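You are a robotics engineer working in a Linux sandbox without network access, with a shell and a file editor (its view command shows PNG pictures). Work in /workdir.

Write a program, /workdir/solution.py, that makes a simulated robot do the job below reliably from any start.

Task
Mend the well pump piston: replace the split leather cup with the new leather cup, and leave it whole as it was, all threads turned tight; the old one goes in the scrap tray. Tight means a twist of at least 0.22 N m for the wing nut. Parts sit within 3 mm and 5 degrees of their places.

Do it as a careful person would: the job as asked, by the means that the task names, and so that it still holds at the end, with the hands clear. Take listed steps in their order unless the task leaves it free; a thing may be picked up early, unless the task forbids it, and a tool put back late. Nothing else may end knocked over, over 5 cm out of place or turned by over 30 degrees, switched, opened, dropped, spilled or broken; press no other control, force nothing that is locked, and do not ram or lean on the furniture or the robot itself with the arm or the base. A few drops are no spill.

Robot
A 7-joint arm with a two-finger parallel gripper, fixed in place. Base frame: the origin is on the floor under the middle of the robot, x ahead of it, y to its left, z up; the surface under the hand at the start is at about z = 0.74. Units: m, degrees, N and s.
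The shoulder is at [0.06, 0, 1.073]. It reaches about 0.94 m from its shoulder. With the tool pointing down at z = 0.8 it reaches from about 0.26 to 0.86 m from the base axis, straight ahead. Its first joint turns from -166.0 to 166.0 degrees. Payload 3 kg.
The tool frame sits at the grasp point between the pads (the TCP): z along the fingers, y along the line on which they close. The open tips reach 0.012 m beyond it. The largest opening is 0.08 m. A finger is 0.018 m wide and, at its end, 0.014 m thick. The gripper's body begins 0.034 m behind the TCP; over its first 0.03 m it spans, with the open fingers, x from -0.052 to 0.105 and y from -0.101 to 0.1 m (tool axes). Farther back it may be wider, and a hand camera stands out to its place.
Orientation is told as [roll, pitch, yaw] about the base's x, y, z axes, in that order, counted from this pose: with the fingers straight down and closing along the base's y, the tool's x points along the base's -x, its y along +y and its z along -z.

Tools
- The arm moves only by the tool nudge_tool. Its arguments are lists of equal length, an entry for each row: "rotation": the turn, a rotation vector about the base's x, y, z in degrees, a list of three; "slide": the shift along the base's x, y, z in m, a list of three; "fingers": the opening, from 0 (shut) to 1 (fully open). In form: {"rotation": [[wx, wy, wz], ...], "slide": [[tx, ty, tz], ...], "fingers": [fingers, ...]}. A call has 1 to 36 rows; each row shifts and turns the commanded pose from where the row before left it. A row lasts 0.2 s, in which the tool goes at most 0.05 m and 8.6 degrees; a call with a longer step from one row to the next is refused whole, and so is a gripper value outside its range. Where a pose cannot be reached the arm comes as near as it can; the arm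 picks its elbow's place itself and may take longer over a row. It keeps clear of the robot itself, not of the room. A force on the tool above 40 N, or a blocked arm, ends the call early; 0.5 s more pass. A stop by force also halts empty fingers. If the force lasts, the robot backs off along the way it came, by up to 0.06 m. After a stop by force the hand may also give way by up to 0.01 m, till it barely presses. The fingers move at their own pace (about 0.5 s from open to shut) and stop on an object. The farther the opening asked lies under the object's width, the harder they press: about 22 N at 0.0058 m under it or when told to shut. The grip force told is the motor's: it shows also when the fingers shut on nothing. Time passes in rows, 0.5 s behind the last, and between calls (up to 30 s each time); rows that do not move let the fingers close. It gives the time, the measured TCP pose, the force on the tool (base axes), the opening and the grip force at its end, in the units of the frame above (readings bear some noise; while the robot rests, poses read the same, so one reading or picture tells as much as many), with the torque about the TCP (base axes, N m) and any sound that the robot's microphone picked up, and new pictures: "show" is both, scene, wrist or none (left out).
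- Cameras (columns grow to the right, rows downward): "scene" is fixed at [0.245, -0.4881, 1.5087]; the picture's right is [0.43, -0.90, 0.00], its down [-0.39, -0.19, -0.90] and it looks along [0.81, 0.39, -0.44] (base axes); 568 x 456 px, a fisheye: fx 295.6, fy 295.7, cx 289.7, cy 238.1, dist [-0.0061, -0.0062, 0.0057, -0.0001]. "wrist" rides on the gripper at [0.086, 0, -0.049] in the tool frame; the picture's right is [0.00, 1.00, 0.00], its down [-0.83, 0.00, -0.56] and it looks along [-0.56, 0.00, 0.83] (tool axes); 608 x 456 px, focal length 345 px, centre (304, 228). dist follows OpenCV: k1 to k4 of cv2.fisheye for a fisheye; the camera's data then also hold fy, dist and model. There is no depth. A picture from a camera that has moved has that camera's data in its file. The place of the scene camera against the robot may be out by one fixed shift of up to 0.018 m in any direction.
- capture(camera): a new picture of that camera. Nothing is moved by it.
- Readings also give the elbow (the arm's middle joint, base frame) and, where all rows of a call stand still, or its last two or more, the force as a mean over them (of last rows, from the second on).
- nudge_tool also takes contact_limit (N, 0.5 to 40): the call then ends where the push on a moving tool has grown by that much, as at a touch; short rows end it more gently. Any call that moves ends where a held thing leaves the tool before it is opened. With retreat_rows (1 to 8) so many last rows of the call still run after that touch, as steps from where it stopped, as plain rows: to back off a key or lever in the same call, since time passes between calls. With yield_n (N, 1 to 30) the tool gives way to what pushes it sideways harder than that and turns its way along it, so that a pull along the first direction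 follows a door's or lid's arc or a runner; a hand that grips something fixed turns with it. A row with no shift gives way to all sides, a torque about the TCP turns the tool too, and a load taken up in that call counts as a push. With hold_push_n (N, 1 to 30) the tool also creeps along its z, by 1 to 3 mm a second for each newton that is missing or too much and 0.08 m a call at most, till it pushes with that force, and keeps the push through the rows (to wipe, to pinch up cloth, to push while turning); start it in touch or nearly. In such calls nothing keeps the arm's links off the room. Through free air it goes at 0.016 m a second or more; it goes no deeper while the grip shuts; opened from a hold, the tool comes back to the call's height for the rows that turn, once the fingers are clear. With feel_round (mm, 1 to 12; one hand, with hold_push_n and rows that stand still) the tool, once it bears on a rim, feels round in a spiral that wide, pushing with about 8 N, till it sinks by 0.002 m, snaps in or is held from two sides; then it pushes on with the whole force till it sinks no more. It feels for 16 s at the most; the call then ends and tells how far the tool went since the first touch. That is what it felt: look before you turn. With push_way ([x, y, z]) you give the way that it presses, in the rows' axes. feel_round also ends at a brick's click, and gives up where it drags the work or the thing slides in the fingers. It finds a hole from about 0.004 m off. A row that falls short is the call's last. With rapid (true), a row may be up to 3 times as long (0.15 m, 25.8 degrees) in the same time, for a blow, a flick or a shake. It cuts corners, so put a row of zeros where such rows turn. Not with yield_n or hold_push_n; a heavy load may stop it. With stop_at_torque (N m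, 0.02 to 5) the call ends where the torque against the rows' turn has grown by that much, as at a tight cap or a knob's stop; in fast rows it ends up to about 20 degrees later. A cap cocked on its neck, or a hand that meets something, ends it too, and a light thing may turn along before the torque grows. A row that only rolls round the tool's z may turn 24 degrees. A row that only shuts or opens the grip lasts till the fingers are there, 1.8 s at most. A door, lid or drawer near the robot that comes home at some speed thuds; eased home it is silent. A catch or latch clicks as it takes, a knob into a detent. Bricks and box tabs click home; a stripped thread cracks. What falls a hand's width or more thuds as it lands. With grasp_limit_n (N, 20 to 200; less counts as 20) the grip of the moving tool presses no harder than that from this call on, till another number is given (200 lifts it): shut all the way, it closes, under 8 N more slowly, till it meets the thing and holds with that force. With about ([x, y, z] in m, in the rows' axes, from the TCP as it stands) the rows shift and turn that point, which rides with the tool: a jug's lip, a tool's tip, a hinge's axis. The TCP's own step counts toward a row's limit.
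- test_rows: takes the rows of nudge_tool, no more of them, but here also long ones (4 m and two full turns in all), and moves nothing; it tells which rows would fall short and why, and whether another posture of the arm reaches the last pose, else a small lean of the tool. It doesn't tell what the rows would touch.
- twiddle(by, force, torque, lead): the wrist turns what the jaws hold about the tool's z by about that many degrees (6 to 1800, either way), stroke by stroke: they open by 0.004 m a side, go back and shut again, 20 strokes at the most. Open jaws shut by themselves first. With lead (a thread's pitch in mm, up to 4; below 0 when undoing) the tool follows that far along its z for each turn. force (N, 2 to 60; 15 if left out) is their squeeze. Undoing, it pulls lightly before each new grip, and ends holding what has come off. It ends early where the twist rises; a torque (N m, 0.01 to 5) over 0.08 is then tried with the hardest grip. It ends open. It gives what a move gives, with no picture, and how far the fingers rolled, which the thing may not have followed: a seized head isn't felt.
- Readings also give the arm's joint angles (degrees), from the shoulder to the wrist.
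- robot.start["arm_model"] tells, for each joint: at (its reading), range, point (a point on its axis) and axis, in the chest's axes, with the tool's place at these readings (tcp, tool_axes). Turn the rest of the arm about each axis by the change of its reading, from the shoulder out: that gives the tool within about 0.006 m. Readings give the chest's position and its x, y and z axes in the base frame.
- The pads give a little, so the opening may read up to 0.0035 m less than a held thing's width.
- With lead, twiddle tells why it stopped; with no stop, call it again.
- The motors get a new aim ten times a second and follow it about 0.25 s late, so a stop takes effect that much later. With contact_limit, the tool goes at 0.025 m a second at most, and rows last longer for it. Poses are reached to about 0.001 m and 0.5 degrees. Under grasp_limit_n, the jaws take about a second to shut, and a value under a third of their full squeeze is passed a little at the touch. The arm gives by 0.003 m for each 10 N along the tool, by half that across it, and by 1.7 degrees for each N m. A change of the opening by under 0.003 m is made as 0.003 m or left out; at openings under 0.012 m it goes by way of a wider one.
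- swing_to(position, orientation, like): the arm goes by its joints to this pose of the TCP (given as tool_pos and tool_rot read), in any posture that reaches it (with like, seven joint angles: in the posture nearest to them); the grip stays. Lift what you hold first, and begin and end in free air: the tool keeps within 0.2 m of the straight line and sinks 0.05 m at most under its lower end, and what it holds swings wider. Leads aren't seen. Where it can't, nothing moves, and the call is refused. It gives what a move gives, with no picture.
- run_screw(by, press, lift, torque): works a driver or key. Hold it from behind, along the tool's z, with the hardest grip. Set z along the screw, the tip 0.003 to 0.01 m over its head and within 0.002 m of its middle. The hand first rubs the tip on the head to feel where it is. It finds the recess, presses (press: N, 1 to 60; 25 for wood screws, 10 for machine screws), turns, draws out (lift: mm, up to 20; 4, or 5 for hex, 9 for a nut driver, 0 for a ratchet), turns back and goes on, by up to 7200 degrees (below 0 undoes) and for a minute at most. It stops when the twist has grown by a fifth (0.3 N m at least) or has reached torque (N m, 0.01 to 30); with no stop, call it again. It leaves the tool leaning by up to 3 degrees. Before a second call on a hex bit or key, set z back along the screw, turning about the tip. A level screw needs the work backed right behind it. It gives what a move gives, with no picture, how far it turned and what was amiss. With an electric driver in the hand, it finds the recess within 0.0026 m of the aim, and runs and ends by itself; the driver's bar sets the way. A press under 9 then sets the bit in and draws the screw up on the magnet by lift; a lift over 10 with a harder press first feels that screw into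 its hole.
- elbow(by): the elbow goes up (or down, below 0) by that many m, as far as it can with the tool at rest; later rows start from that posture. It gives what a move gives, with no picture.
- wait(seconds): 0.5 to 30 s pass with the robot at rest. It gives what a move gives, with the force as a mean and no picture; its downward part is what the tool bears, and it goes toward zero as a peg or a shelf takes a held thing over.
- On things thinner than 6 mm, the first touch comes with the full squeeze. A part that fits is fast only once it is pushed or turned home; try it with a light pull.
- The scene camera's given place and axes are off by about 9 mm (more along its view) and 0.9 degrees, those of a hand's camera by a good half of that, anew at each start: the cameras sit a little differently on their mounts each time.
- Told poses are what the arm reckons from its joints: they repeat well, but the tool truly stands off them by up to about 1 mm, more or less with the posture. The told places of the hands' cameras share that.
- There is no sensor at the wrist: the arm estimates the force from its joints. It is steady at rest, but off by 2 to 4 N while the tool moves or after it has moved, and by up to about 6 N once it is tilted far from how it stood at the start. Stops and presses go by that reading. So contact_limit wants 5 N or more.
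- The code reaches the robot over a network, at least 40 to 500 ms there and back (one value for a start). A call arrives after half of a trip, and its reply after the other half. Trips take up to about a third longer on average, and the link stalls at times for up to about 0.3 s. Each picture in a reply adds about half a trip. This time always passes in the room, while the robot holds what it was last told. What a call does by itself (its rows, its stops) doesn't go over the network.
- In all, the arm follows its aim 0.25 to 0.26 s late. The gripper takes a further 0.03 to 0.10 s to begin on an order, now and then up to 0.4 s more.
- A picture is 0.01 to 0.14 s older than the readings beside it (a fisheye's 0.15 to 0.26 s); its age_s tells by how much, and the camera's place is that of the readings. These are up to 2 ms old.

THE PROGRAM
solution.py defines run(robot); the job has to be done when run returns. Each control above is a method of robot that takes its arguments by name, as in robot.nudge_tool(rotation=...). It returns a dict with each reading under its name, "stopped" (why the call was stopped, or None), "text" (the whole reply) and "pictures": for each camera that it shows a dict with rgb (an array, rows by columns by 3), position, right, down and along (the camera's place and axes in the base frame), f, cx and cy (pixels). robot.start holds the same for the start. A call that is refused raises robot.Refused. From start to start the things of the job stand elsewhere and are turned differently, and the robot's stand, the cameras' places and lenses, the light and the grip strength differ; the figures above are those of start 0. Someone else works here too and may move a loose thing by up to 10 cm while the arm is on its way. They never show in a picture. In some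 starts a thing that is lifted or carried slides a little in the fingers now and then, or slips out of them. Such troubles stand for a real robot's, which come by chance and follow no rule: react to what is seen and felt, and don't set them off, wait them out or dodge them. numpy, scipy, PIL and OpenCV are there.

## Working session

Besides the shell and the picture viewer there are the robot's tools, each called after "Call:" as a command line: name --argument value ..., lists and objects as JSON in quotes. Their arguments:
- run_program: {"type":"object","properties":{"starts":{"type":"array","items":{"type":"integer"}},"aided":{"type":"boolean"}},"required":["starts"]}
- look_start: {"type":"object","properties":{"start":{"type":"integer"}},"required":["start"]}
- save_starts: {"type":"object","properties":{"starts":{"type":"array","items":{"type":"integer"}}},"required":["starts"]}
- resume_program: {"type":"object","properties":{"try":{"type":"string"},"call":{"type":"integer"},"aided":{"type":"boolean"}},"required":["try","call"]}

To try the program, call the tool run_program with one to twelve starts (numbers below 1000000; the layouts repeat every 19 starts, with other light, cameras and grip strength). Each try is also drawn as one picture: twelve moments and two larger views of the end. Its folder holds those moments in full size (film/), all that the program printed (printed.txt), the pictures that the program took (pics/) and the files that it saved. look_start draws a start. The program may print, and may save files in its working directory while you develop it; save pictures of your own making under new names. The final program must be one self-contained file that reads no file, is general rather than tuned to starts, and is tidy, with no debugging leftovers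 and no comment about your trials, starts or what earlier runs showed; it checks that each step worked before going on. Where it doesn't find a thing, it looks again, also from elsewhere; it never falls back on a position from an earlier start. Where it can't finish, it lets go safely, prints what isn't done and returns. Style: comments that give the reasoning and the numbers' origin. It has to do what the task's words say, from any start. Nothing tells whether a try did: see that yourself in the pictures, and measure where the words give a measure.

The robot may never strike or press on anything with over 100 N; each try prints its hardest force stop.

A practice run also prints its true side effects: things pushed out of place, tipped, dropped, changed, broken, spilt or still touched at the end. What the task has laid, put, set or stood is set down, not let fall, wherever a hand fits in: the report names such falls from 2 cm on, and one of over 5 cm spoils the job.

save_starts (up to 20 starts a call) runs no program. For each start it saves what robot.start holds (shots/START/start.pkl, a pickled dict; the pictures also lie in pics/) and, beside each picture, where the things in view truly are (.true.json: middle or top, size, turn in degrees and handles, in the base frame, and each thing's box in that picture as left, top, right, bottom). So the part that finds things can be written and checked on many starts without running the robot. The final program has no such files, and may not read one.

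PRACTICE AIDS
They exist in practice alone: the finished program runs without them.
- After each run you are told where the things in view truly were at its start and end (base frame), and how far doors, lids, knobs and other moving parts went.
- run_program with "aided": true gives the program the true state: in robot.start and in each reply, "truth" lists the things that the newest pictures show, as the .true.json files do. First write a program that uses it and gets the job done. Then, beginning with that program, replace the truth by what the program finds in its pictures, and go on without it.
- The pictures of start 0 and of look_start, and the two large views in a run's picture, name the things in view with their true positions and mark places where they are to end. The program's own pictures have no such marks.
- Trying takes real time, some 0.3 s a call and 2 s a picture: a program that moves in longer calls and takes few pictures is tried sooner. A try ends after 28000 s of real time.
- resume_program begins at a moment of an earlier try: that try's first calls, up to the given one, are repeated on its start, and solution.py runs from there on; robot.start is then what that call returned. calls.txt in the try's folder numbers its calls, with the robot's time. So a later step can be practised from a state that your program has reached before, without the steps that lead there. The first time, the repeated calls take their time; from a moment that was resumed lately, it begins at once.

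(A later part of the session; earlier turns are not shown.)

View /workdir/m_scene0.png

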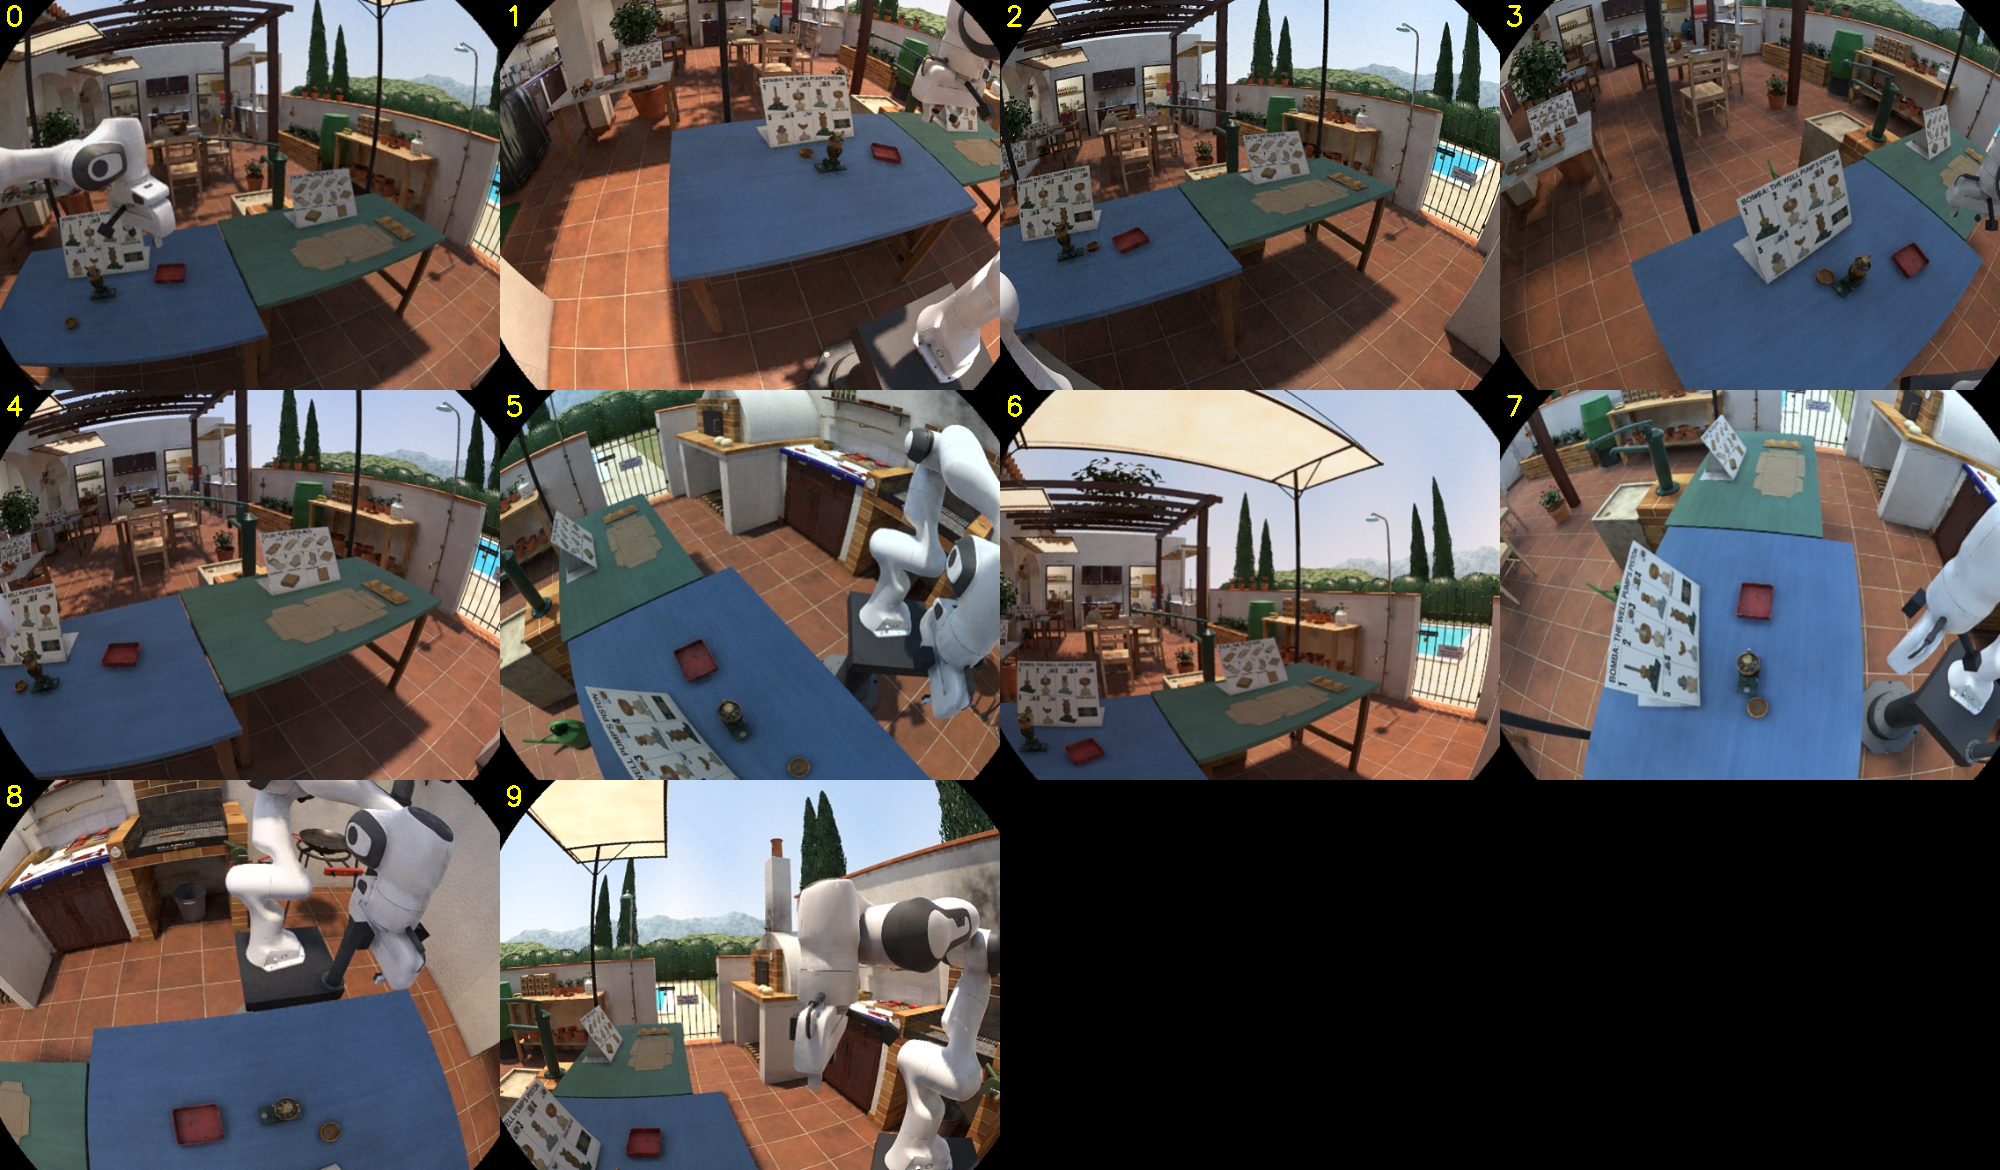

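View /workdir/m_wrist0.png

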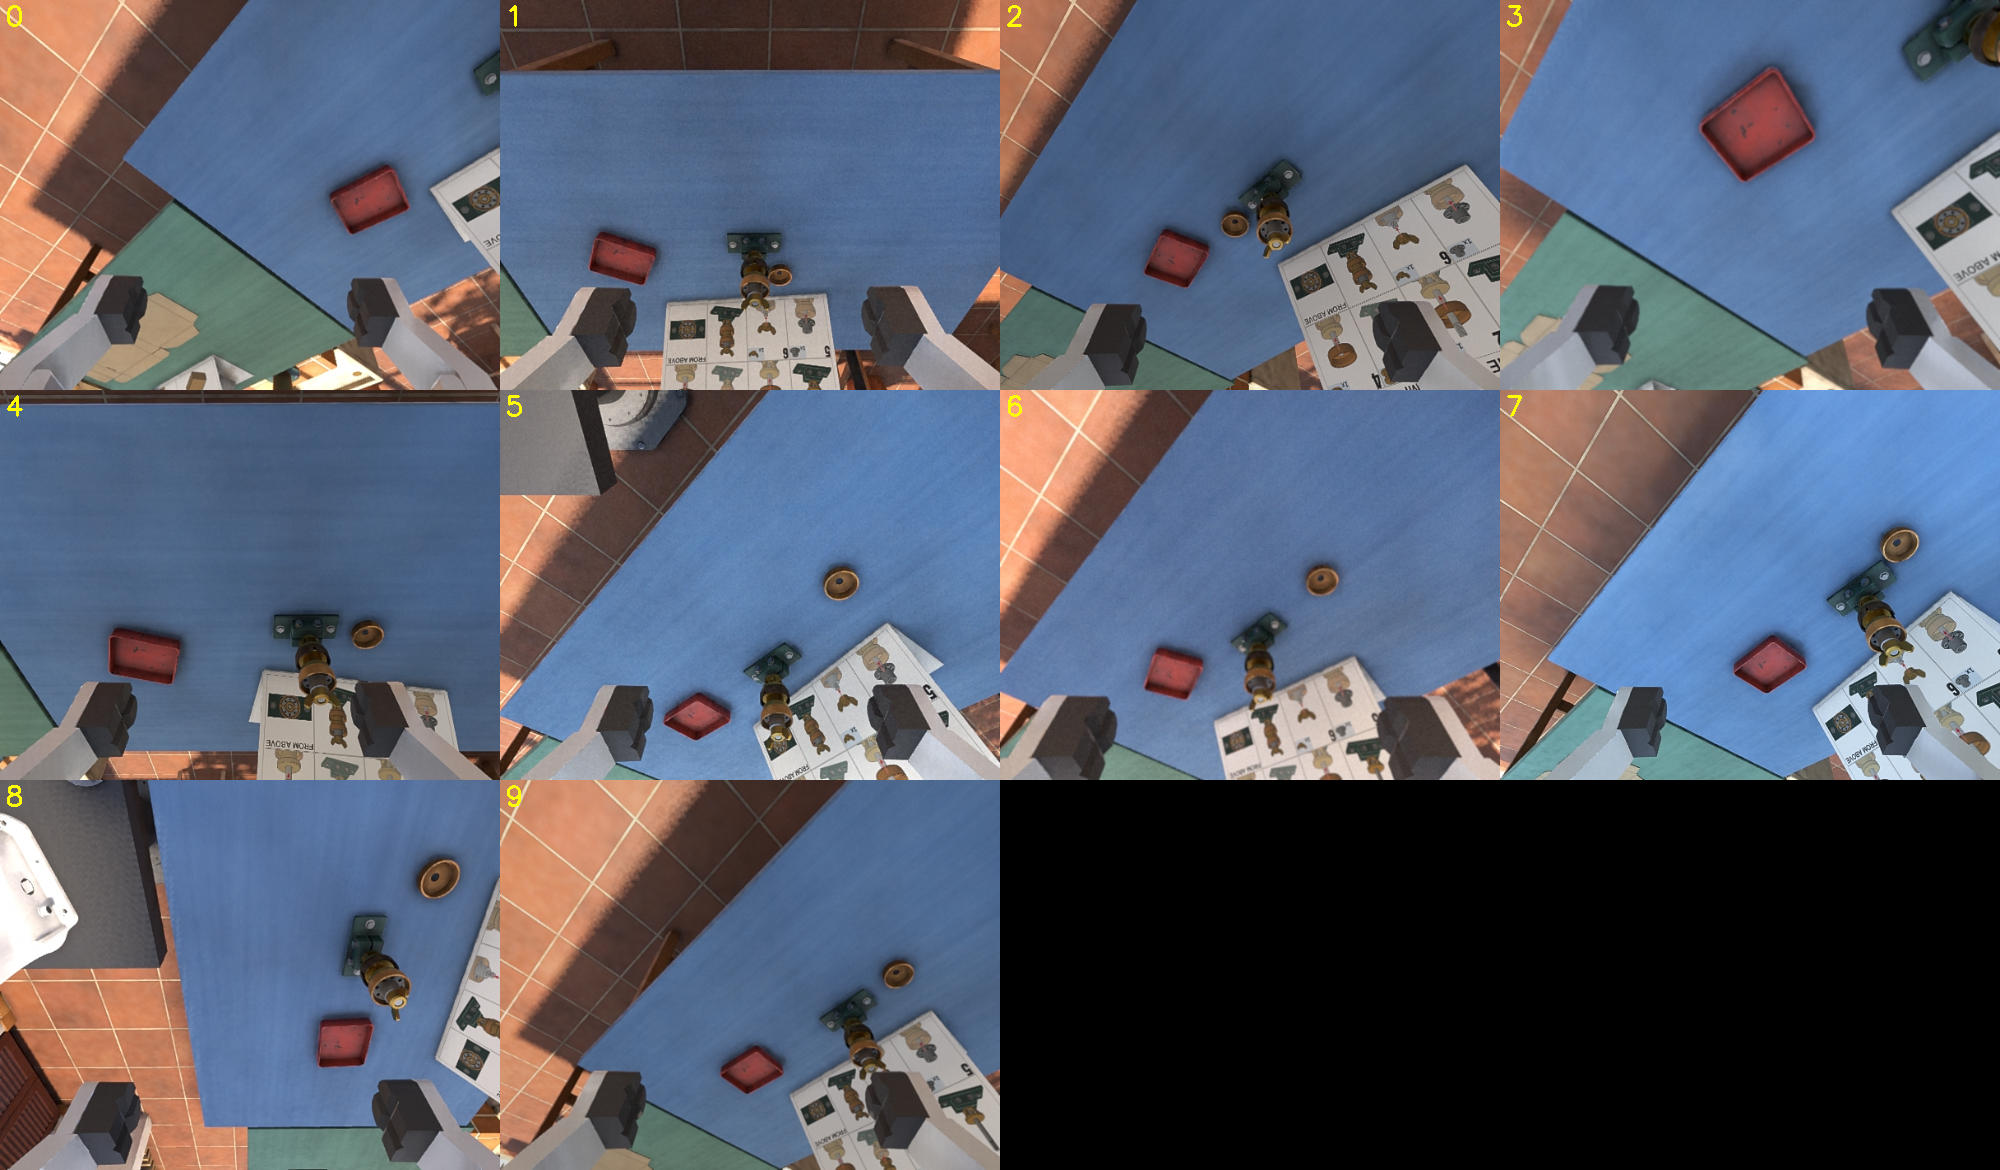

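View /workdir/m_wrist1.png

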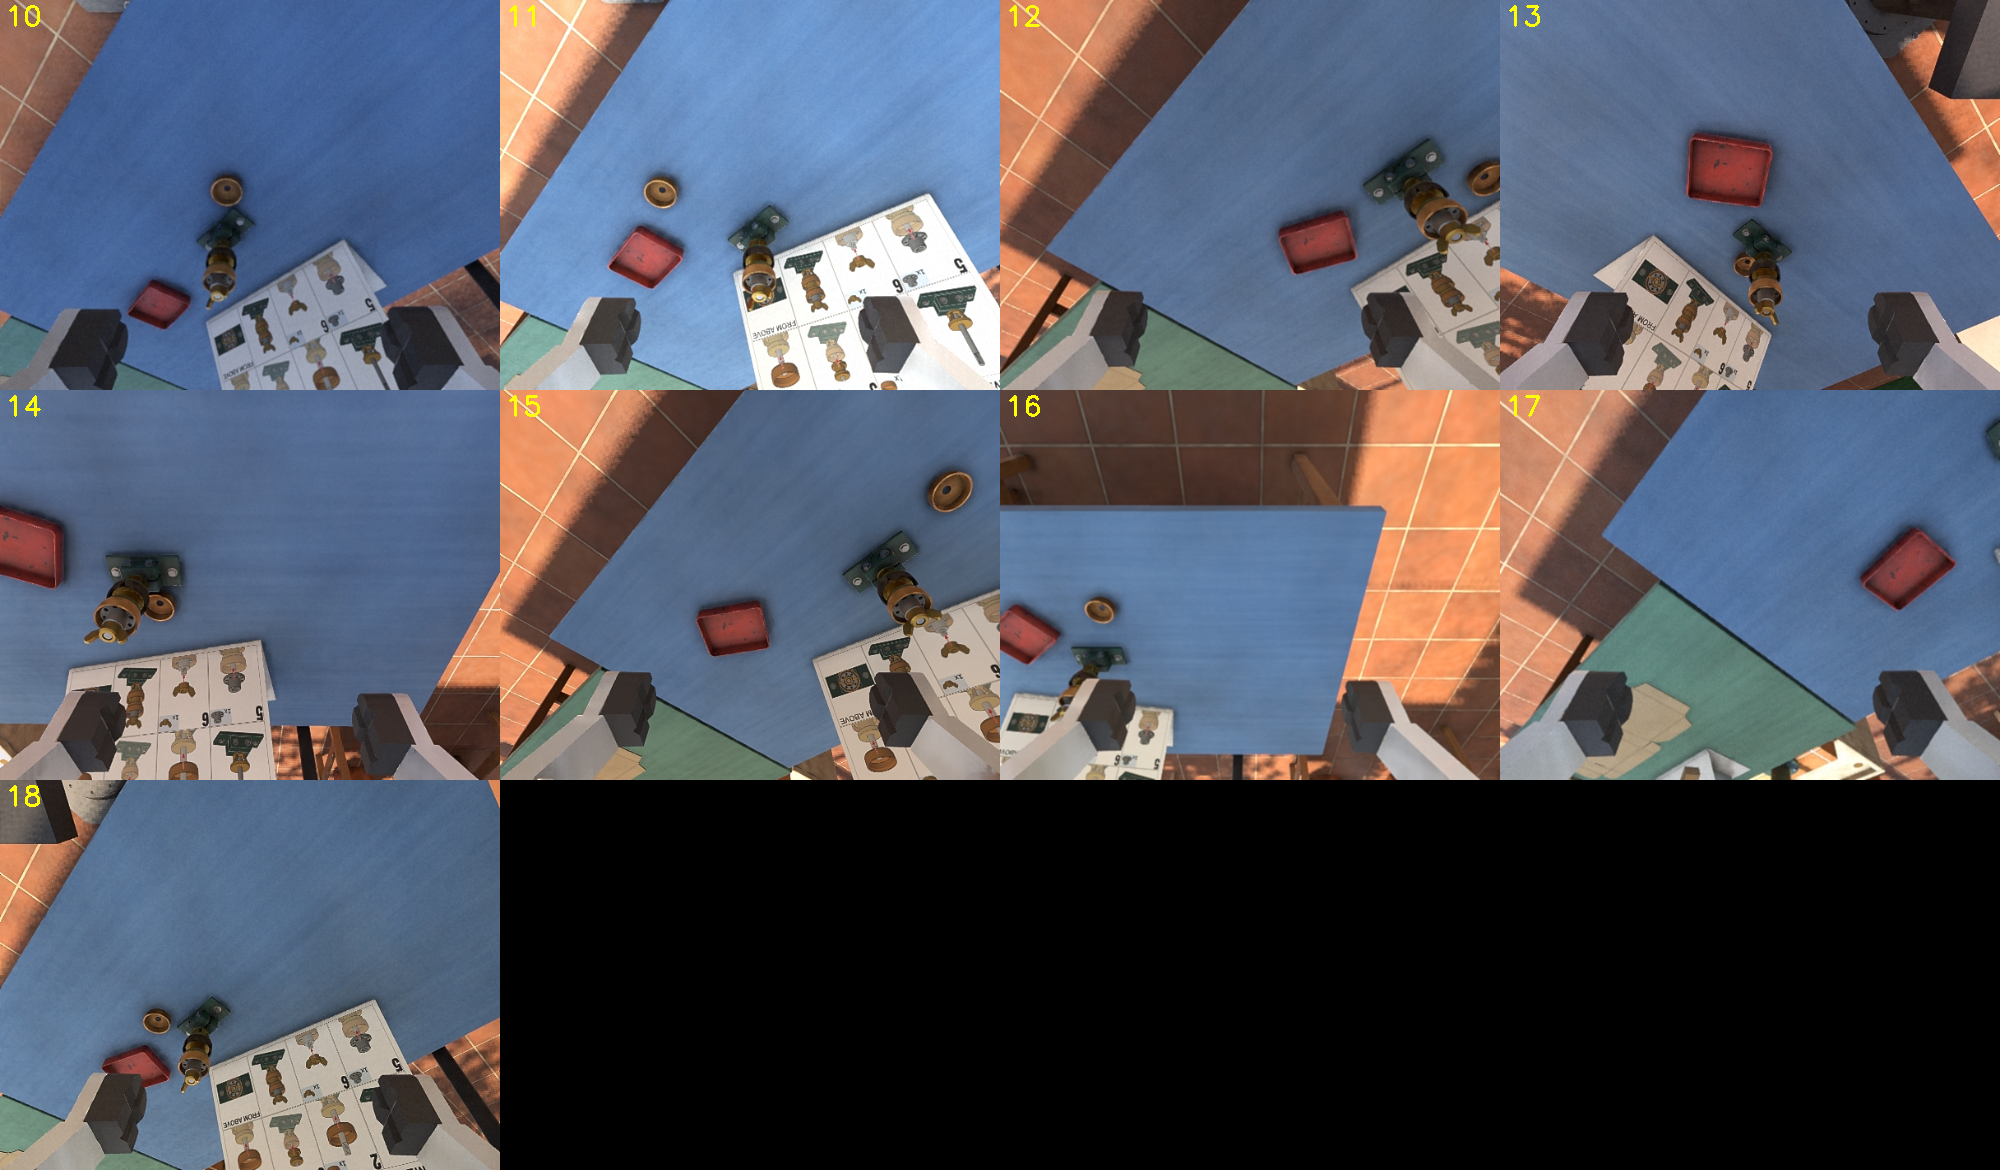

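```bash
cd /workdir; cat > lib0.py <<'E'
import numpy as np, cv2, pickle
from scipy.spatial.transform import Rotation as Rot
R0=np.diag([-1.,1,-1])
def rot_of(r): return Rot.from_euler('xyz',r['tool_rot'],degrees=True).as_matrix()@R0
def ori(yaw,pitch=0): return Rot.from_euler('xyz',[0,pitch,yaw],degrees=True).as_matrix()@R0
class A:
    def __init__(s,robot):
        s.r=robot; s.last=robot.start; s.p=np.array(s.last['tool_pos']); s.R=rot_of(s.last); s.f=1.0; s.n=0
    def go(s,p,R=None,f=None,step=0.045,ang=8,show=None,still=1,**k):
        R=s.R if R is None else R
        if f is not None: s.f=f
        d=np.array(p)-s.p; w=Rot.from_matrix(R@s.R.T).as_rotvec(degrees=True)
        n=max(1,int(np.ceil(max(np.linalg.norm(d)/step,np.linalg.norm(w)/ang))))
        rows=[(w/n,d/n)]*n+[(np.zeros(3),np.zeros(3))]*still
        for i in range(0,len(rows),36):
            c=rows[i:i+36]
            kk=dict(k)
            if show and i+36>=len(rows): kk['show']=show
            s.last=s.r.nudge_tool(rotation=[list(map(float,a)) for a,b in c],slide=[list(map(float,b)) for a,b in c],fingers=[s.f]*len(c),**kk)
            if s.last['stopped']: break
        s.p=np.array(p,float); s.R=R
        if s.last['stopped']: s.sync()
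        s.rep('go',p)
        return s.last
    def sync(s):
        s.p=np.array(s.last['tool_pos']); s.R=rot_of(s.last)
    def rep(s,tag,p=None):
        l=s.last
        print(tag,None if p is None else np.round(p,4),'t',l['clock'],'pos',l['tool_pos'],'rot',l['tool_rot'],'F',l['contact_force'],'M',l['moment'],'gap',l['finger_gap'],l['grasp_force'],'J',l['joint angles'],'stop',l['stopped'])
    def save(s,name):
        pickle.dump(s.last,open(name+'.pkl','wb'))
def truth(r,name):
    t=r['truth']
    if isinstance(t,dict): t=t.get('things',t)
    return [x for x in t if x['name']==name]
E
cat > ex1.py <<'E'
def run(robot):
    a=A(robot)
    print(robot.start['truth'])
    P=np.array([0.645,0.03,0.85])
    def view(target,dist,yaw,pitch,name):
        R=ori(yaw,pitch)
        al=R@np.array([-0.56,0,0.83]); c=np.array(target)-al*dist
        p=c-R@np.array([0.086,0,-0.049])
        a.go(p,R,show='wrist'); a.save(name); print(a.last['text'])
    a.go([0.55,0.03,1.15])
    view([0.88,0.03,0.88],0.35,0,-30,'card')
    view([0.88,0.11,0.88],0.24,0,-30,'card2')
    view([0.88,-0.07,0.88],0.24,0,-30,'card3')
    view(P,0.25,0,-30,'v1')
    view(P,0.19,0,-50,'v2')
    view(P,0.25,0,-30,'v1')
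    view(P+[0,0,0.03],0.17,0,0,'v3')
    view(P+[0,0,0.03],0.19,0,34,'v4')
    view(P+[0,0,0.03],0.19,0,0,'v5')
    view(P+[0,0,0.03],0.17,70,0,'v6')
    view(P+[0,0,0.03],0.17,-70,0,'v7')
E
cat lib0.py ex1.py > solution.py
```

```text
(no output)
```

Call:
run_program --starts '[14]' --aided true

```text
start 14: the program ran to its end; ended at 28 s after 12 calls; force stops 0; side effects: none; picture: runs/002_start14/film.png
truly, at the start (base frame, m): leather cup middle [0.712, 0.043, 0.749], turned -130.0 degrees; brass spacer middle [0.645, 0.03, 0.832], turned -90.0 degrees; leather cup middle [0.645, 0.03, 0.859], turned -90.0 degrees; piston follower middle [0.645, 0.03, 0.867], turned -90.0 degrees; wing nut middle [0.645, 0.03, 0.893], turned -90.0 degrees; split leather cup middle [0.645, 0.03, 0.819], turned -90.0 degrees; scrap tray top [0.597, -0.159, 0.744], turned -110.0 degrees
truly, at the end (base frame, m): leather cup middle [0.712, 0.043, 0.749], turned -130.0 degrees; brass spacer middle [0.645, 0.03, 0.832], turned -90.0 degrees; leather cup middle [0.645, 0.03, 0.859], turned -90.0 degrees; piston follower middle [0.645, 0.03, 0.867], turned -90.0 degrees; wing nut middle [0.645, 0.03, 0.893], turned -90.0 degrees; split leather cup middle [0.645, 0.03, 0.819], turned -90.0 degrees; scrap tray top [0.597, -0.159, 0.744], turned -110.0 degrees; scrap tray middle [0.597, -0.159, 0.752], turned -110.0 degrees; leaflet middle [0.937, 0.042, 0.873], turned -78.0 degrees
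.03   0.9815] t 18.8 pos [0.6886, 0.0301, 0.9811] rot [-0.3, 34.1, -0.3] F [-1.4, 0.8, -1.1] M [-0.11, -0.18, -0.07] gap 0.08 0.1 J [-147.4, -58.9, 122.3, 60.3, 37.5, 114.7, -16.4] stop None
clock: 18.8
tool_pos: [0.6886, 0.0301, 0.9811]
tool_rot: [-0.3, 34.1, -0.3]
contact_force: [-1.4, 0.8, -1.1]
moment: [-0.11, -0.18, -0.07]
finger_gap: 0.08
grasp_force: 0.1
joint angles: [-147.4, -58.9, 122.3, 60.3, 37.5, 114.7, -16.4]
elbow: [0.3449, 0.0989, 1.1979]
joints allow a turn about the tool's z of: [140.0, -200.0]
chest position: [0.0002, -0.0, 1.0732]
chest axes: [[1.0, -0.0001, 0.0], [0.0001, 1.0, 0.0], [0.0, 0.0, 1.0]]
go [0.6246 0.03   0.9887] t 20.9 pos [0.6239, 0.0306, 0.9884] rot [-0.1, 0.0, 0.0] F [-0.7, 0.7, 0.1] M [0.03, -0.37, 0.03] gap 0.08 0.0 J [-103.9, -36.4, 99.2, 118.3, 41.3, 62.3, -24.8] stop None
clock: 20.9
tool_pos: [0.6239, 0.0306, 0.9884]
tool_rot: [-0.1, 0.0, 0.0]
contact_force: [-0.7, 0.7, 0.1]
moment: [0.03, -0.37, 0.03]
finger_gap: 0.08
grasp_force: 0.0
joint angles: [-103.9, -36.4, 99.2, 118.3, 41.3, 62.3, -24.8]
elbow: [0.1861, 0.1729, 1.319]
joints allow a turn about the tool's z of: [160.0, -200.0]
chest position: [-0.0, -0.0, 1.0732]
chest axes: [[1.0, 0.0, 0.0], [0.0, 1.0, 0.0], [0.0, 0.0, 1.0]]
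go [0.6419 0.0214 0.9721] t 23.7 pos [0.6407, 0.0216, 0.9723] rot [-0.2, -0.1, 69.9] F [-1.8, 0.1, -0.4] M [0.04, -0.28, 0.1] gap 0.08 0.1 J [-116.6, -27.1, 114.1, 116.9, 30.5, 55.2, -88.3] stop None
clock: 23.7
tool_pos: [0.6407, 0.0216, 0.9723]
tool_rot: [-0.2, -0.1, 69.9]
contact_force: [-1.8, 0.1, -0.4]
moment: [0.04, -0.28, 0.1]
finger_gap: 0.08
grasp_force: 0.1
joint angles: [-116.6, -27.1, 114.1, 116.9, 30.5, 55.2, -88.3]
elbow: [0.205, 0.1219, 1.3388]
joints allow a turn about the tool's z of: [230.0, -130.0]
chest position: [0.0001, -0.0, 1.0732]
chest axes: [[1.0, 0.0, 0.0], [0.0, 1.0, 0.0], [0.0, 0.0, 1.0]]
go [0.6419 0.0386 0.9721] t 28.3 pos [0.6413, 0.0392, 0.9723] rot [0.0, -0.2, -70.0] F [-2.1, -1.3, -1.9] M [-0.19, -0.37, 0.03] gap 0.08 0.0 J [-105.7, -50.4, 97.0, 113.9, 54.5, 69.7, 39.4] stop None
clock: 28.3
tool_pos: [0.6413, 0.0392, 0.9723]
tool_rot: [0.0, -0.2, -70.0]
contact_force: [-2.1, -1.3, -1.9]
moment: [-0.19, -0.37, 0.03]
finger_gap: 0.08
grasp_force: 0.0
joint angles: [-105.7, -50.4, 97.0, 113.9, 54.5, 69.7, 39.4]
elbow: [0.2057, 0.2191, 1.2661]
joints allow a turn about the tool's z of: [80.0, -270.0]
chest position: [0.0001, -0.0, 1.0732]
chest axes: [[1.0, 0.0, 0.0], [0.0, 1.0, 0.0], [0.0, 0.0, 1.0]]
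```

```bash
cd /workdir; ls runs/002_start14 runs/002_start14/pics; grep -E "^go|^\[|^\{" runs/002_start14/printed.txt | cut -c1-300; cat runs/002_start14/calls.txt | cut -c1-200
cat > mk.py <<'E'
import sys,cv2,numpy as np,glob
# usage: mk.py out cols scale files...
out,cols,sc=sys.argv[1],int(sys.argv[2]),float(sys.argv[3])
ims=[]
for f in sys.argv[4:]:
    im=cv2.imread(f); im=cv2.resize(im,(int(608*sc),int(456*sc)),interpolation=cv2.INTER_CUBIC if sc>1 else cv2.INTER_AREA)
    cv2.putText(im,f.split('/')[-1][:-4],(5,18),0,0.55,(0,255,255),1); ims.append(im)
while len(ims)%cols: ims.append(ims[0]*0)
cv2.imwrite(out,np.vstack([np.hstack(ims[i:i+cols]) for i in range(0,len(ims),cols)]))
E
```

```text
runs/002_start14:
calls.txt
card.pkl
card2.pkl
card3.pkl
film
film.png
pics
printed.txt
solution.py
v1.pkl
v2.pkl
v3.pkl
v4.pkl
v5.pkl
v6.pkl
v7.pkl

runs/002_start14/pics:
000_scene.json
000_scene.png
000_wrist.json
000_wrist.png
002_wrist.json
002_wrist.png
003_wrist.json
003_wrist.png
005_wrist.json
005_wrist.png
006_wrist.json
006_wrist.png
007_wrist.json
007_wrist.png
009_wrist.json
009_wrist.png
010_wrist.json
010_wrist.png
011_wrist.json
011_wrist.png
013_wrist.json
013_wrist.png
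014_wrist.json
014_wrist.png
015_wrist.json
015_wrist.png
[{'name': 'leather cup', 'centre': [0.712, 0.043, 0.749], 'size': [0.057, 0.056, 0.018], 'yaw': -130.0, 'tilt': 0, 'foot_top_z': [0.74, 0.758]}, {'name': 'brass spacer', 'centre': [0.645, 0.03, 0.832], 'size': [0.047, 0.047, 0.036], 'yaw': -90.0, 'tilt': 0, 'foot_top_z': [0.814, 0.85]}, {'name': 'le
go [0.55 0.03 1.15] t 1.8 pos [0.5501, 0.0298, 1.1505] rot [0.0, 0.1, 0.0] F [-1.6, 1.9, -1.4] M [-0.15, -0.08, 0.02] gap 0.08 0.0 J [15.5, -12.6, -11.1, 120.6, -2.5, 71.9, 5.5] stop None
go [0.664  0.03   1.0341] t 3.5 pos [0.664, 0.0302, 1.0343] rot [0.1, -29.7, 0.0] F [-1.1, 3.0, -0.2] M [-0.23, -0.37, -0.28] gap 0.08 0.1 J [14.3, 2.6, -11.6, 132.6, -3.1, 15.2, 5.6] stop None
go [0.763  0.11   0.9859] t 5.4 pos [0.7625, 0.1101, 0.9855] rot [0.0, -29.7, 0.1] F [-1.7, 0.1, -1.8] M [-0.08, -0.22, 0.0] gap 0.08 0.0 J [18.3, 23.5, -9.8, 111.0, -3.9, 16.6, 13.6] stop None
go [ 0.763  -0.07    0.9859] t 7.2 pos [0.7628, -0.0708, 0.986] rot [0.0, -29.9, 0.0] F [0.2, 1.8, -1.5] M [-0.05, -0.33, -0.21] gap 0.08 0.2 J [-6.0, 22.4, 0.6, 112.2, 9.1, 15.8, -13.5] stop None
go [0.519  0.03   0.9603] t 9.4 pos [0.5181, 0.03, 0.9597] rot [-0.1, -29.9, 0.1] F [-4.2, 0.9, -0.6] M [-0.2, -0.69, -0.15] gap 0.08 0.0 J [-6.1, -9.5, 6.8, 161.5, -16.5, -2.1, 17.5] stop None
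go [0.5486 0.03   0.9042] t 13.4 pos [0.5487, 0.0303, 0.9037] rot [-0.1, -50.0, 0.0] F [0.9, 1.2, -0.7] M [0.0, -0.29, -0.26] gap 0.08 0.0 J [-81.2, -52.7, 100.1, 148.0, 145.7, 32.1, -96.2] stop None
go [0.519  0.03   0.9603] t 15.1 pos [0.5186, 0.0304, 0.9599] rot [0.0, -29.8, -0.1] F [-3.6, 2.0, 1.2] M [-0.18, -0.52, -0.31] gap 0.08 0.1 J [-63.7, -31.1, 79.4, 152.9, 82.9, 19.8, -55.0] stop None
go [0.6358 0.03   0.9721] t 16.9 pos [0.635, 0.0296, 0.9716] rot [-0.1, 0.2, -0.2] F [0.5, 1.7, -1.4] M [-0.11, -0.04, 0.06] gap 0.08 0.0 J [-107.6, -39.7, 102.3, 116.3, 44.6, 62.6, -26.3] stop None
go [0.6889 0.03   0.9815] t 18.8 pos [0.6886, 0.0301, 0.9811] rot [-0.3, 34.1, -0.3] F [-1.4, 0.8, -1.1] M [-0.11, -0.18, -0.07] gap 0.08 0.1 J [-147.4, -58.9, 122.3, 60.3, 37.5, 114.7, -16.4] stop None
go [0.6246 0.03   0.9887] t 20.9 pos [0.6239, 0.0306, 0.9884] rot [-0.1, 0.0, 0.0] F [-0.7, 0.7, 0.1] M [0.03, -0.37, 0.03] gap 0.08 0.0 J [-103.9, -36.4, 99.2, 118.3, 41.3, 62.3, -24.8] stop None
go [0.6419 0.0214 0.9721] t 23.7 pos [0.6407, 0.0216, 0.9723] rot [-0.2, -0.1, 69.9] F [-1.8, 0.1, -0.4] M [0.04, -0.28, 0.1] gap 0.08 0.1 J [-116.6, -27.1, 114.1, 116.9, 30.5, 55.2, -88.3] stop None
go [0.6419 0.0386 0.9721] t 28.3 pos [0.6413, 0.0392, 0.9723] rot [0.0, -0.2, -70.0] F [-2.1, -1.3, -1.9] M [-0.19, -0.37, 0.03] gap 0.08 0.0 J [-105.7, -50.4, 97.0, 113.9, 54.5, 69.7, 39.4] stop None
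1 1.8 s nudge_tool
2 3.5 s nudge_tool
3 5.4 s nudge_tool
4 7.2 s nudge_tool
5 9.4 s nudge_tool
6 13.4 s nudge_tool
7 15.1 s nudge_tool
8 16.9 s nudge_tool
9 18.8 s nudge_tool
10 20.9 s nudge_tool
11 23.7 s nudge_tool
12 28.3 s nudge_tool
```

```bash
cd /workdir; python3 - <<'E'
import pickle,cv2,numpy as np
def L(n): return pickle.load(open(f'runs/002_start14/{n}.pkl','rb'))['pictures']['wrist']['rgb'][::-1,::-1,::-1]
cv2.imwrite('a.png',cv2.resize(np.hstack([L('card2'),L('card3')]),None,fx=1.6,fy=1.6,interpolation=cv2.INTER_CUBIC))
cv2.imwrite('b.png',np.vstack([np.hstack([L('v1'),L('v2'),L('v3')]),np.hstack([L('v4'),L('v6'),L('v7')])]))
E
```

```text
(no output)
```

View /workdir/a.png

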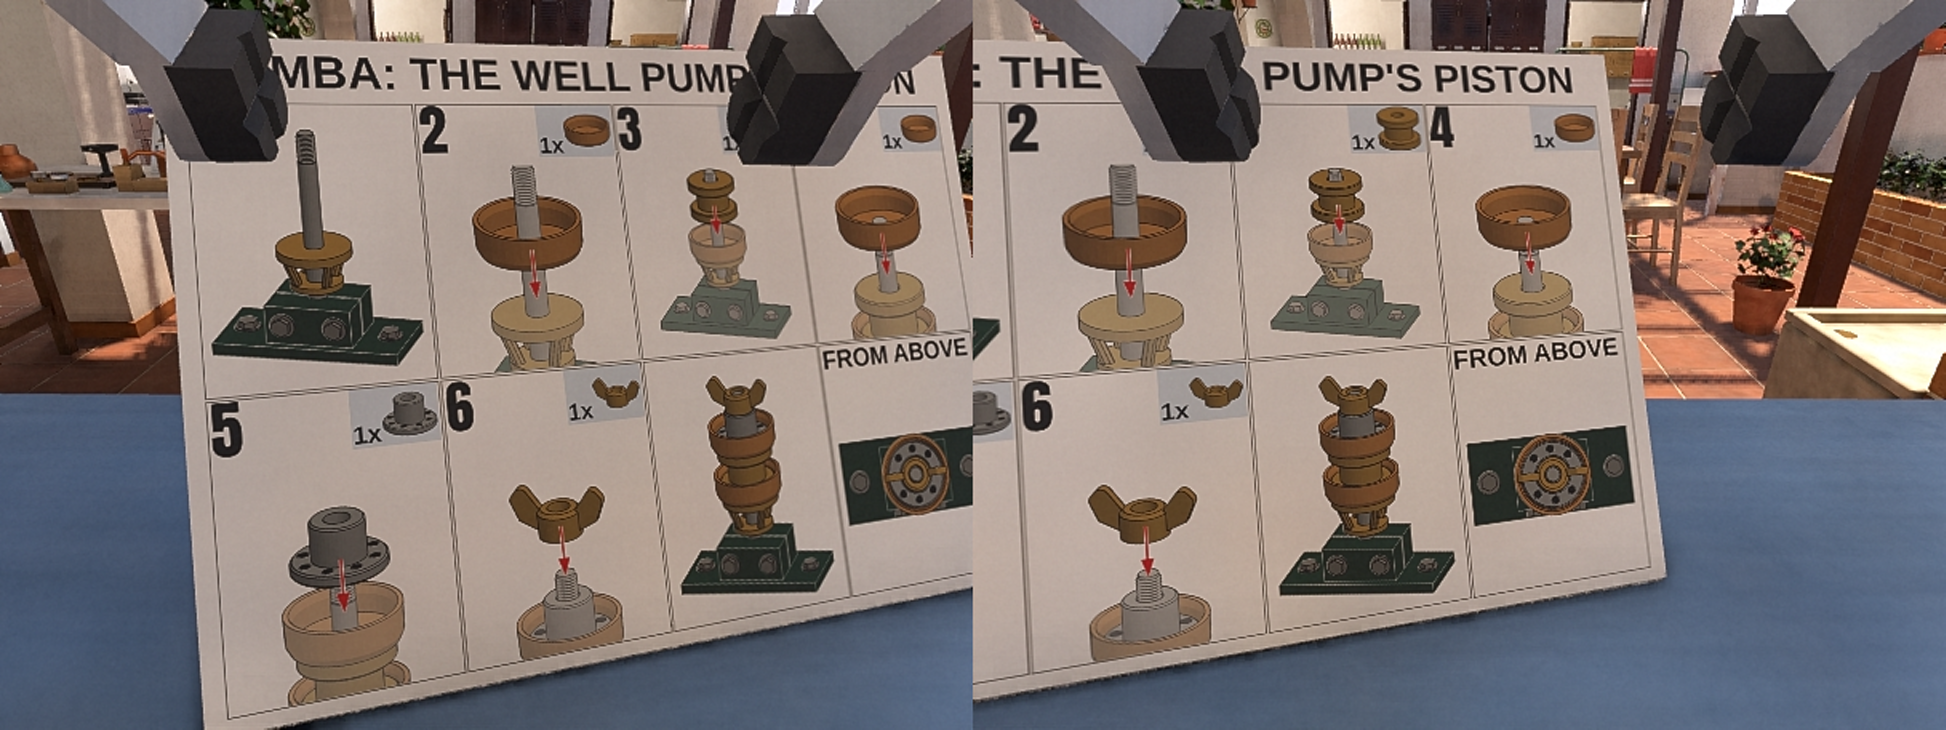

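View /workdir/b.png

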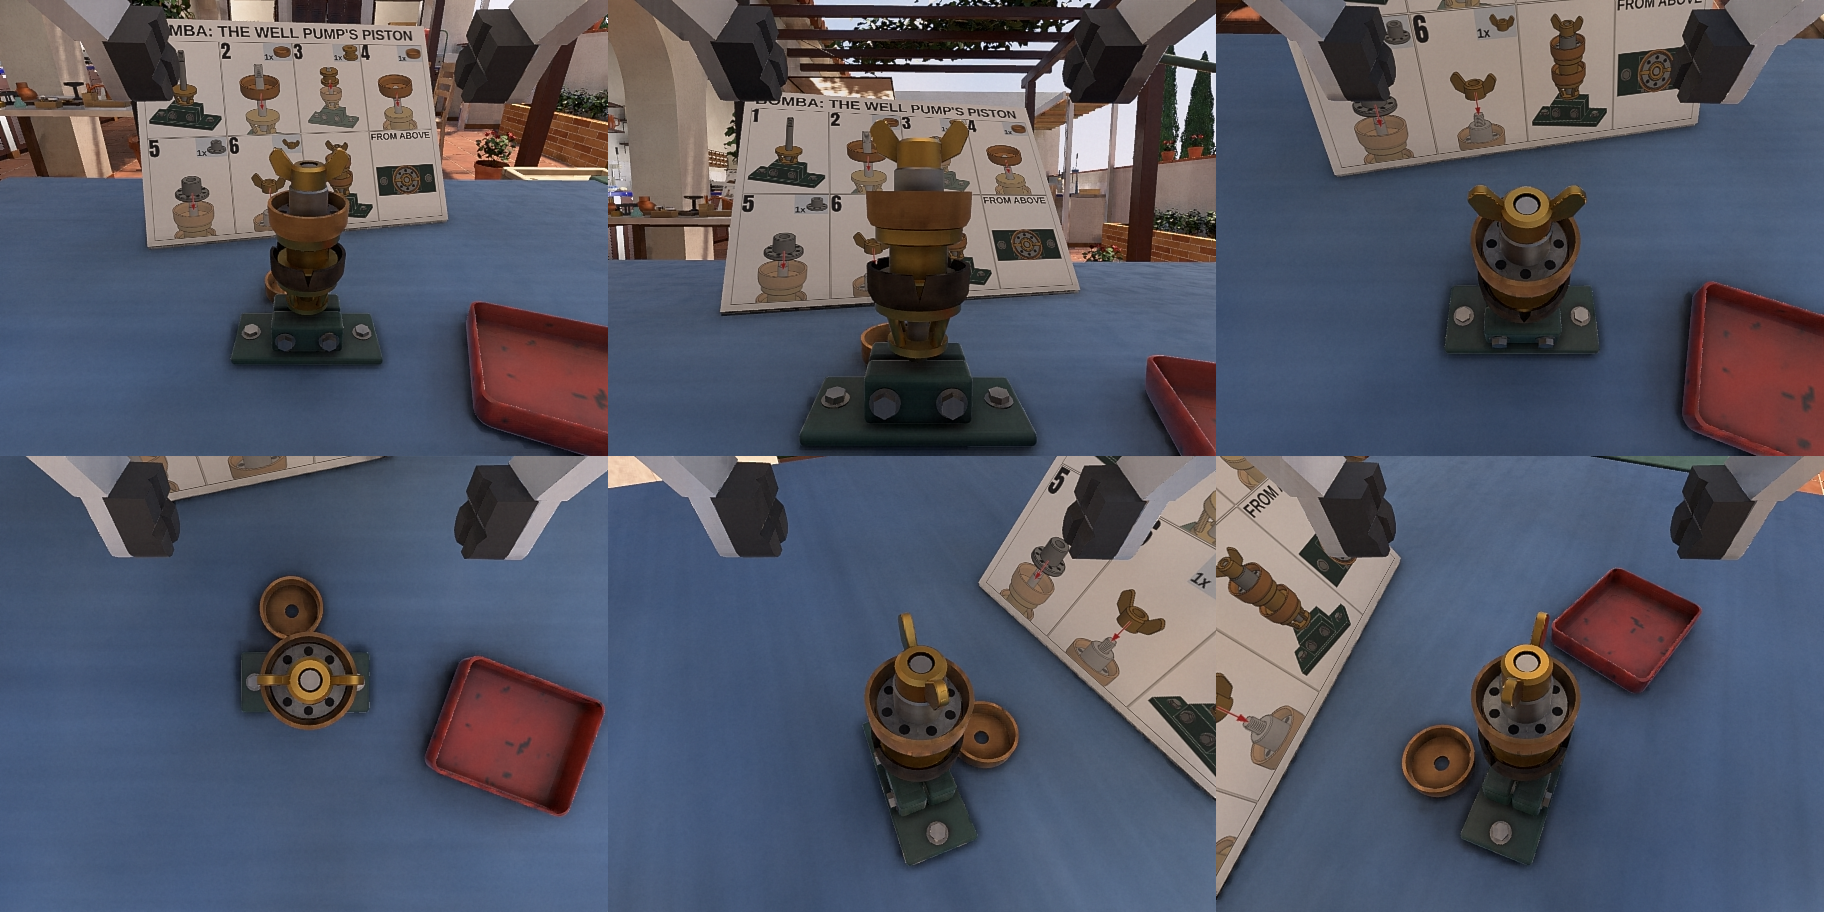

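```bash
cd /workdir; cat > ex2.py <<'E'
def run(robot):
    a=A(robot)
    a.go([0.38,0.33,1.25],show='scene',still=3); a.save('h0')
    a.go([0.38,0.33,1.25],ori(-90),show='scene',still=3); a.save('h1')
    a.go([0.38,0.33,1.25],ori(90),show='scene',still=3); a.save('h2')
    a.go([0.38,0.33,1.25],ori(180),show='scene',still=3); a.save('h3')
E
cat lib0.py ex2.py > solution.py
python3 - <<'E'
import pickle,cv2,numpy as np
def L(n): return pickle.load(open(f'runs/002_start14/{n}.pkl','rb'))['pictures']['wrist']
p=L('v2'); print({k:v for k,v in p.items() if k!='rgb'})
a=cv2.resize(p['rgb'][::-1,::-1,::-1][100:456,180:440],None,fx=3,fy=3,interpolation=cv2.INTER_CUBIC)
p=L('v4'); print({k:v for k,v in p.items() if k!='rgb'})
b=cv2.resize(p['rgb'][::-1,::-1,::-1][110:288,230:380],None,fx=6,fy=6,interpolation=cv2.INTER_CUBIC)
cv2.imwrite('a.png',(255*(np.hstack([a,b])/255.)**0.7).astype(np.uint8))
E
```

```text
{'position': array([0.4567, 0.0286, 0.8692]), 'right': array([ 0.0013,  1.    , -0.0019]), 'down': array([0.103 , 0.0017, 0.9946]), 'along': array([ 0.9946, -0.0014, -0.103 ]), 'f': 345.3, 'cx': 304.0, 'cy': 228.0, 'age_s': 0.025}
{'position': array([0.6455, 0.0288, 1.0695]), 'right': array([ 0.0035,  1.    , -0.0047]), 'down': array([ 1.0e+00, -3.6e-03,  3.0e-04]), 'along': array([ 3.0e-04, -4.7e-03, -1.0e+00]), 'f': 345.3, 'cx': 304.0, 'cy': 228.0, 'age_s': 0.042}
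```

Call:
run_program --starts '[11]' --aided true

```text
start 11: the program ran to its end; ended at 16 s after 4 calls; force stops 0; side effects: none; picture: runs/003_start11/film.png
truly, at the start (base frame, m): leather cup middle [0.481, 0.233, 0.749], turned 153.0 degrees; brass spacer middle [0.576, 0.406, 0.832], turned -45.0 degrees; leather cup middle [0.576, 0.406, 0.859], turned -45.0 degrees; piston follower middle [0.576, 0.406, 0.867], turned -45.0 degrees; wing nut middle [0.576, 0.406, 0.893], turned -45.0 degrees; split leather cup middle [0.576, 0.406, 0.819], turned -45.0 degrees; scrap tray top [0.641, 0.173, 0.744], turned -41.0 degrees
truly, at the end (base frame, m): leather cup middle [0.481, 0.233, 0.749], turned 153.0 degrees; leather cup middle [0.576, 0.406, 0.859], turned -45.0 degrees; wing nut middle [0.576, 0.406, 0.893], turned -45.0 degrees; scrap tray top [0.641, 0.173, 0.744], turned -41.0 degrees
go [0.38 0.33 1.25] t 2.0 pos [0.3799, 0.3298, 1.2497] rot [0.0, 0.0, 0.0] F [-0.6, 0.2, 0.2] M [-0.2, -0.04, -0.03] gap 0.0799 0.0 J [65.3, -18.5, -16.1, 111.3, -5.0, 86.5, 50.3] stop None
go [0.38 0.33 1.25] t 5.9 pos [0.3801, 0.3303, 1.2501] rot [0.0, 0.2, -90.0] F [-1.0, 0.4, -0.5] M [-0.16, -0.16, -0.09] gap 0.0799 0.1 J [-13.3, -28.1, 45.4, 110.5, 19.8, 89.9, 118.5] stop None
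go [0.38 0.33 1.25] t 11.8 pos [0.3797, 0.3303, 1.25] rot [0.1, 0.0, 90.2] F [0.2, -0.1, 0.8] M [-0.05, 0.0, -0.09] gap 0.0799 0.0 J [19.9, -19.1, 21.4, 111.1, 7.0, 86.9, -50.4] stop None
go [0.38 0.33 1.25] t 15.5 pos [0.3799, 0.3302, 1.2498] rot [0.2, 0.0, -180.0] F [-0.7, 0.9, -0.6] M [-0.3, -0.07, -0.03] gap 0.0799 0.1 J [32.5, -17.9, 11.2, 111.1, 3.3, 86.6, -137.1] stop None
```

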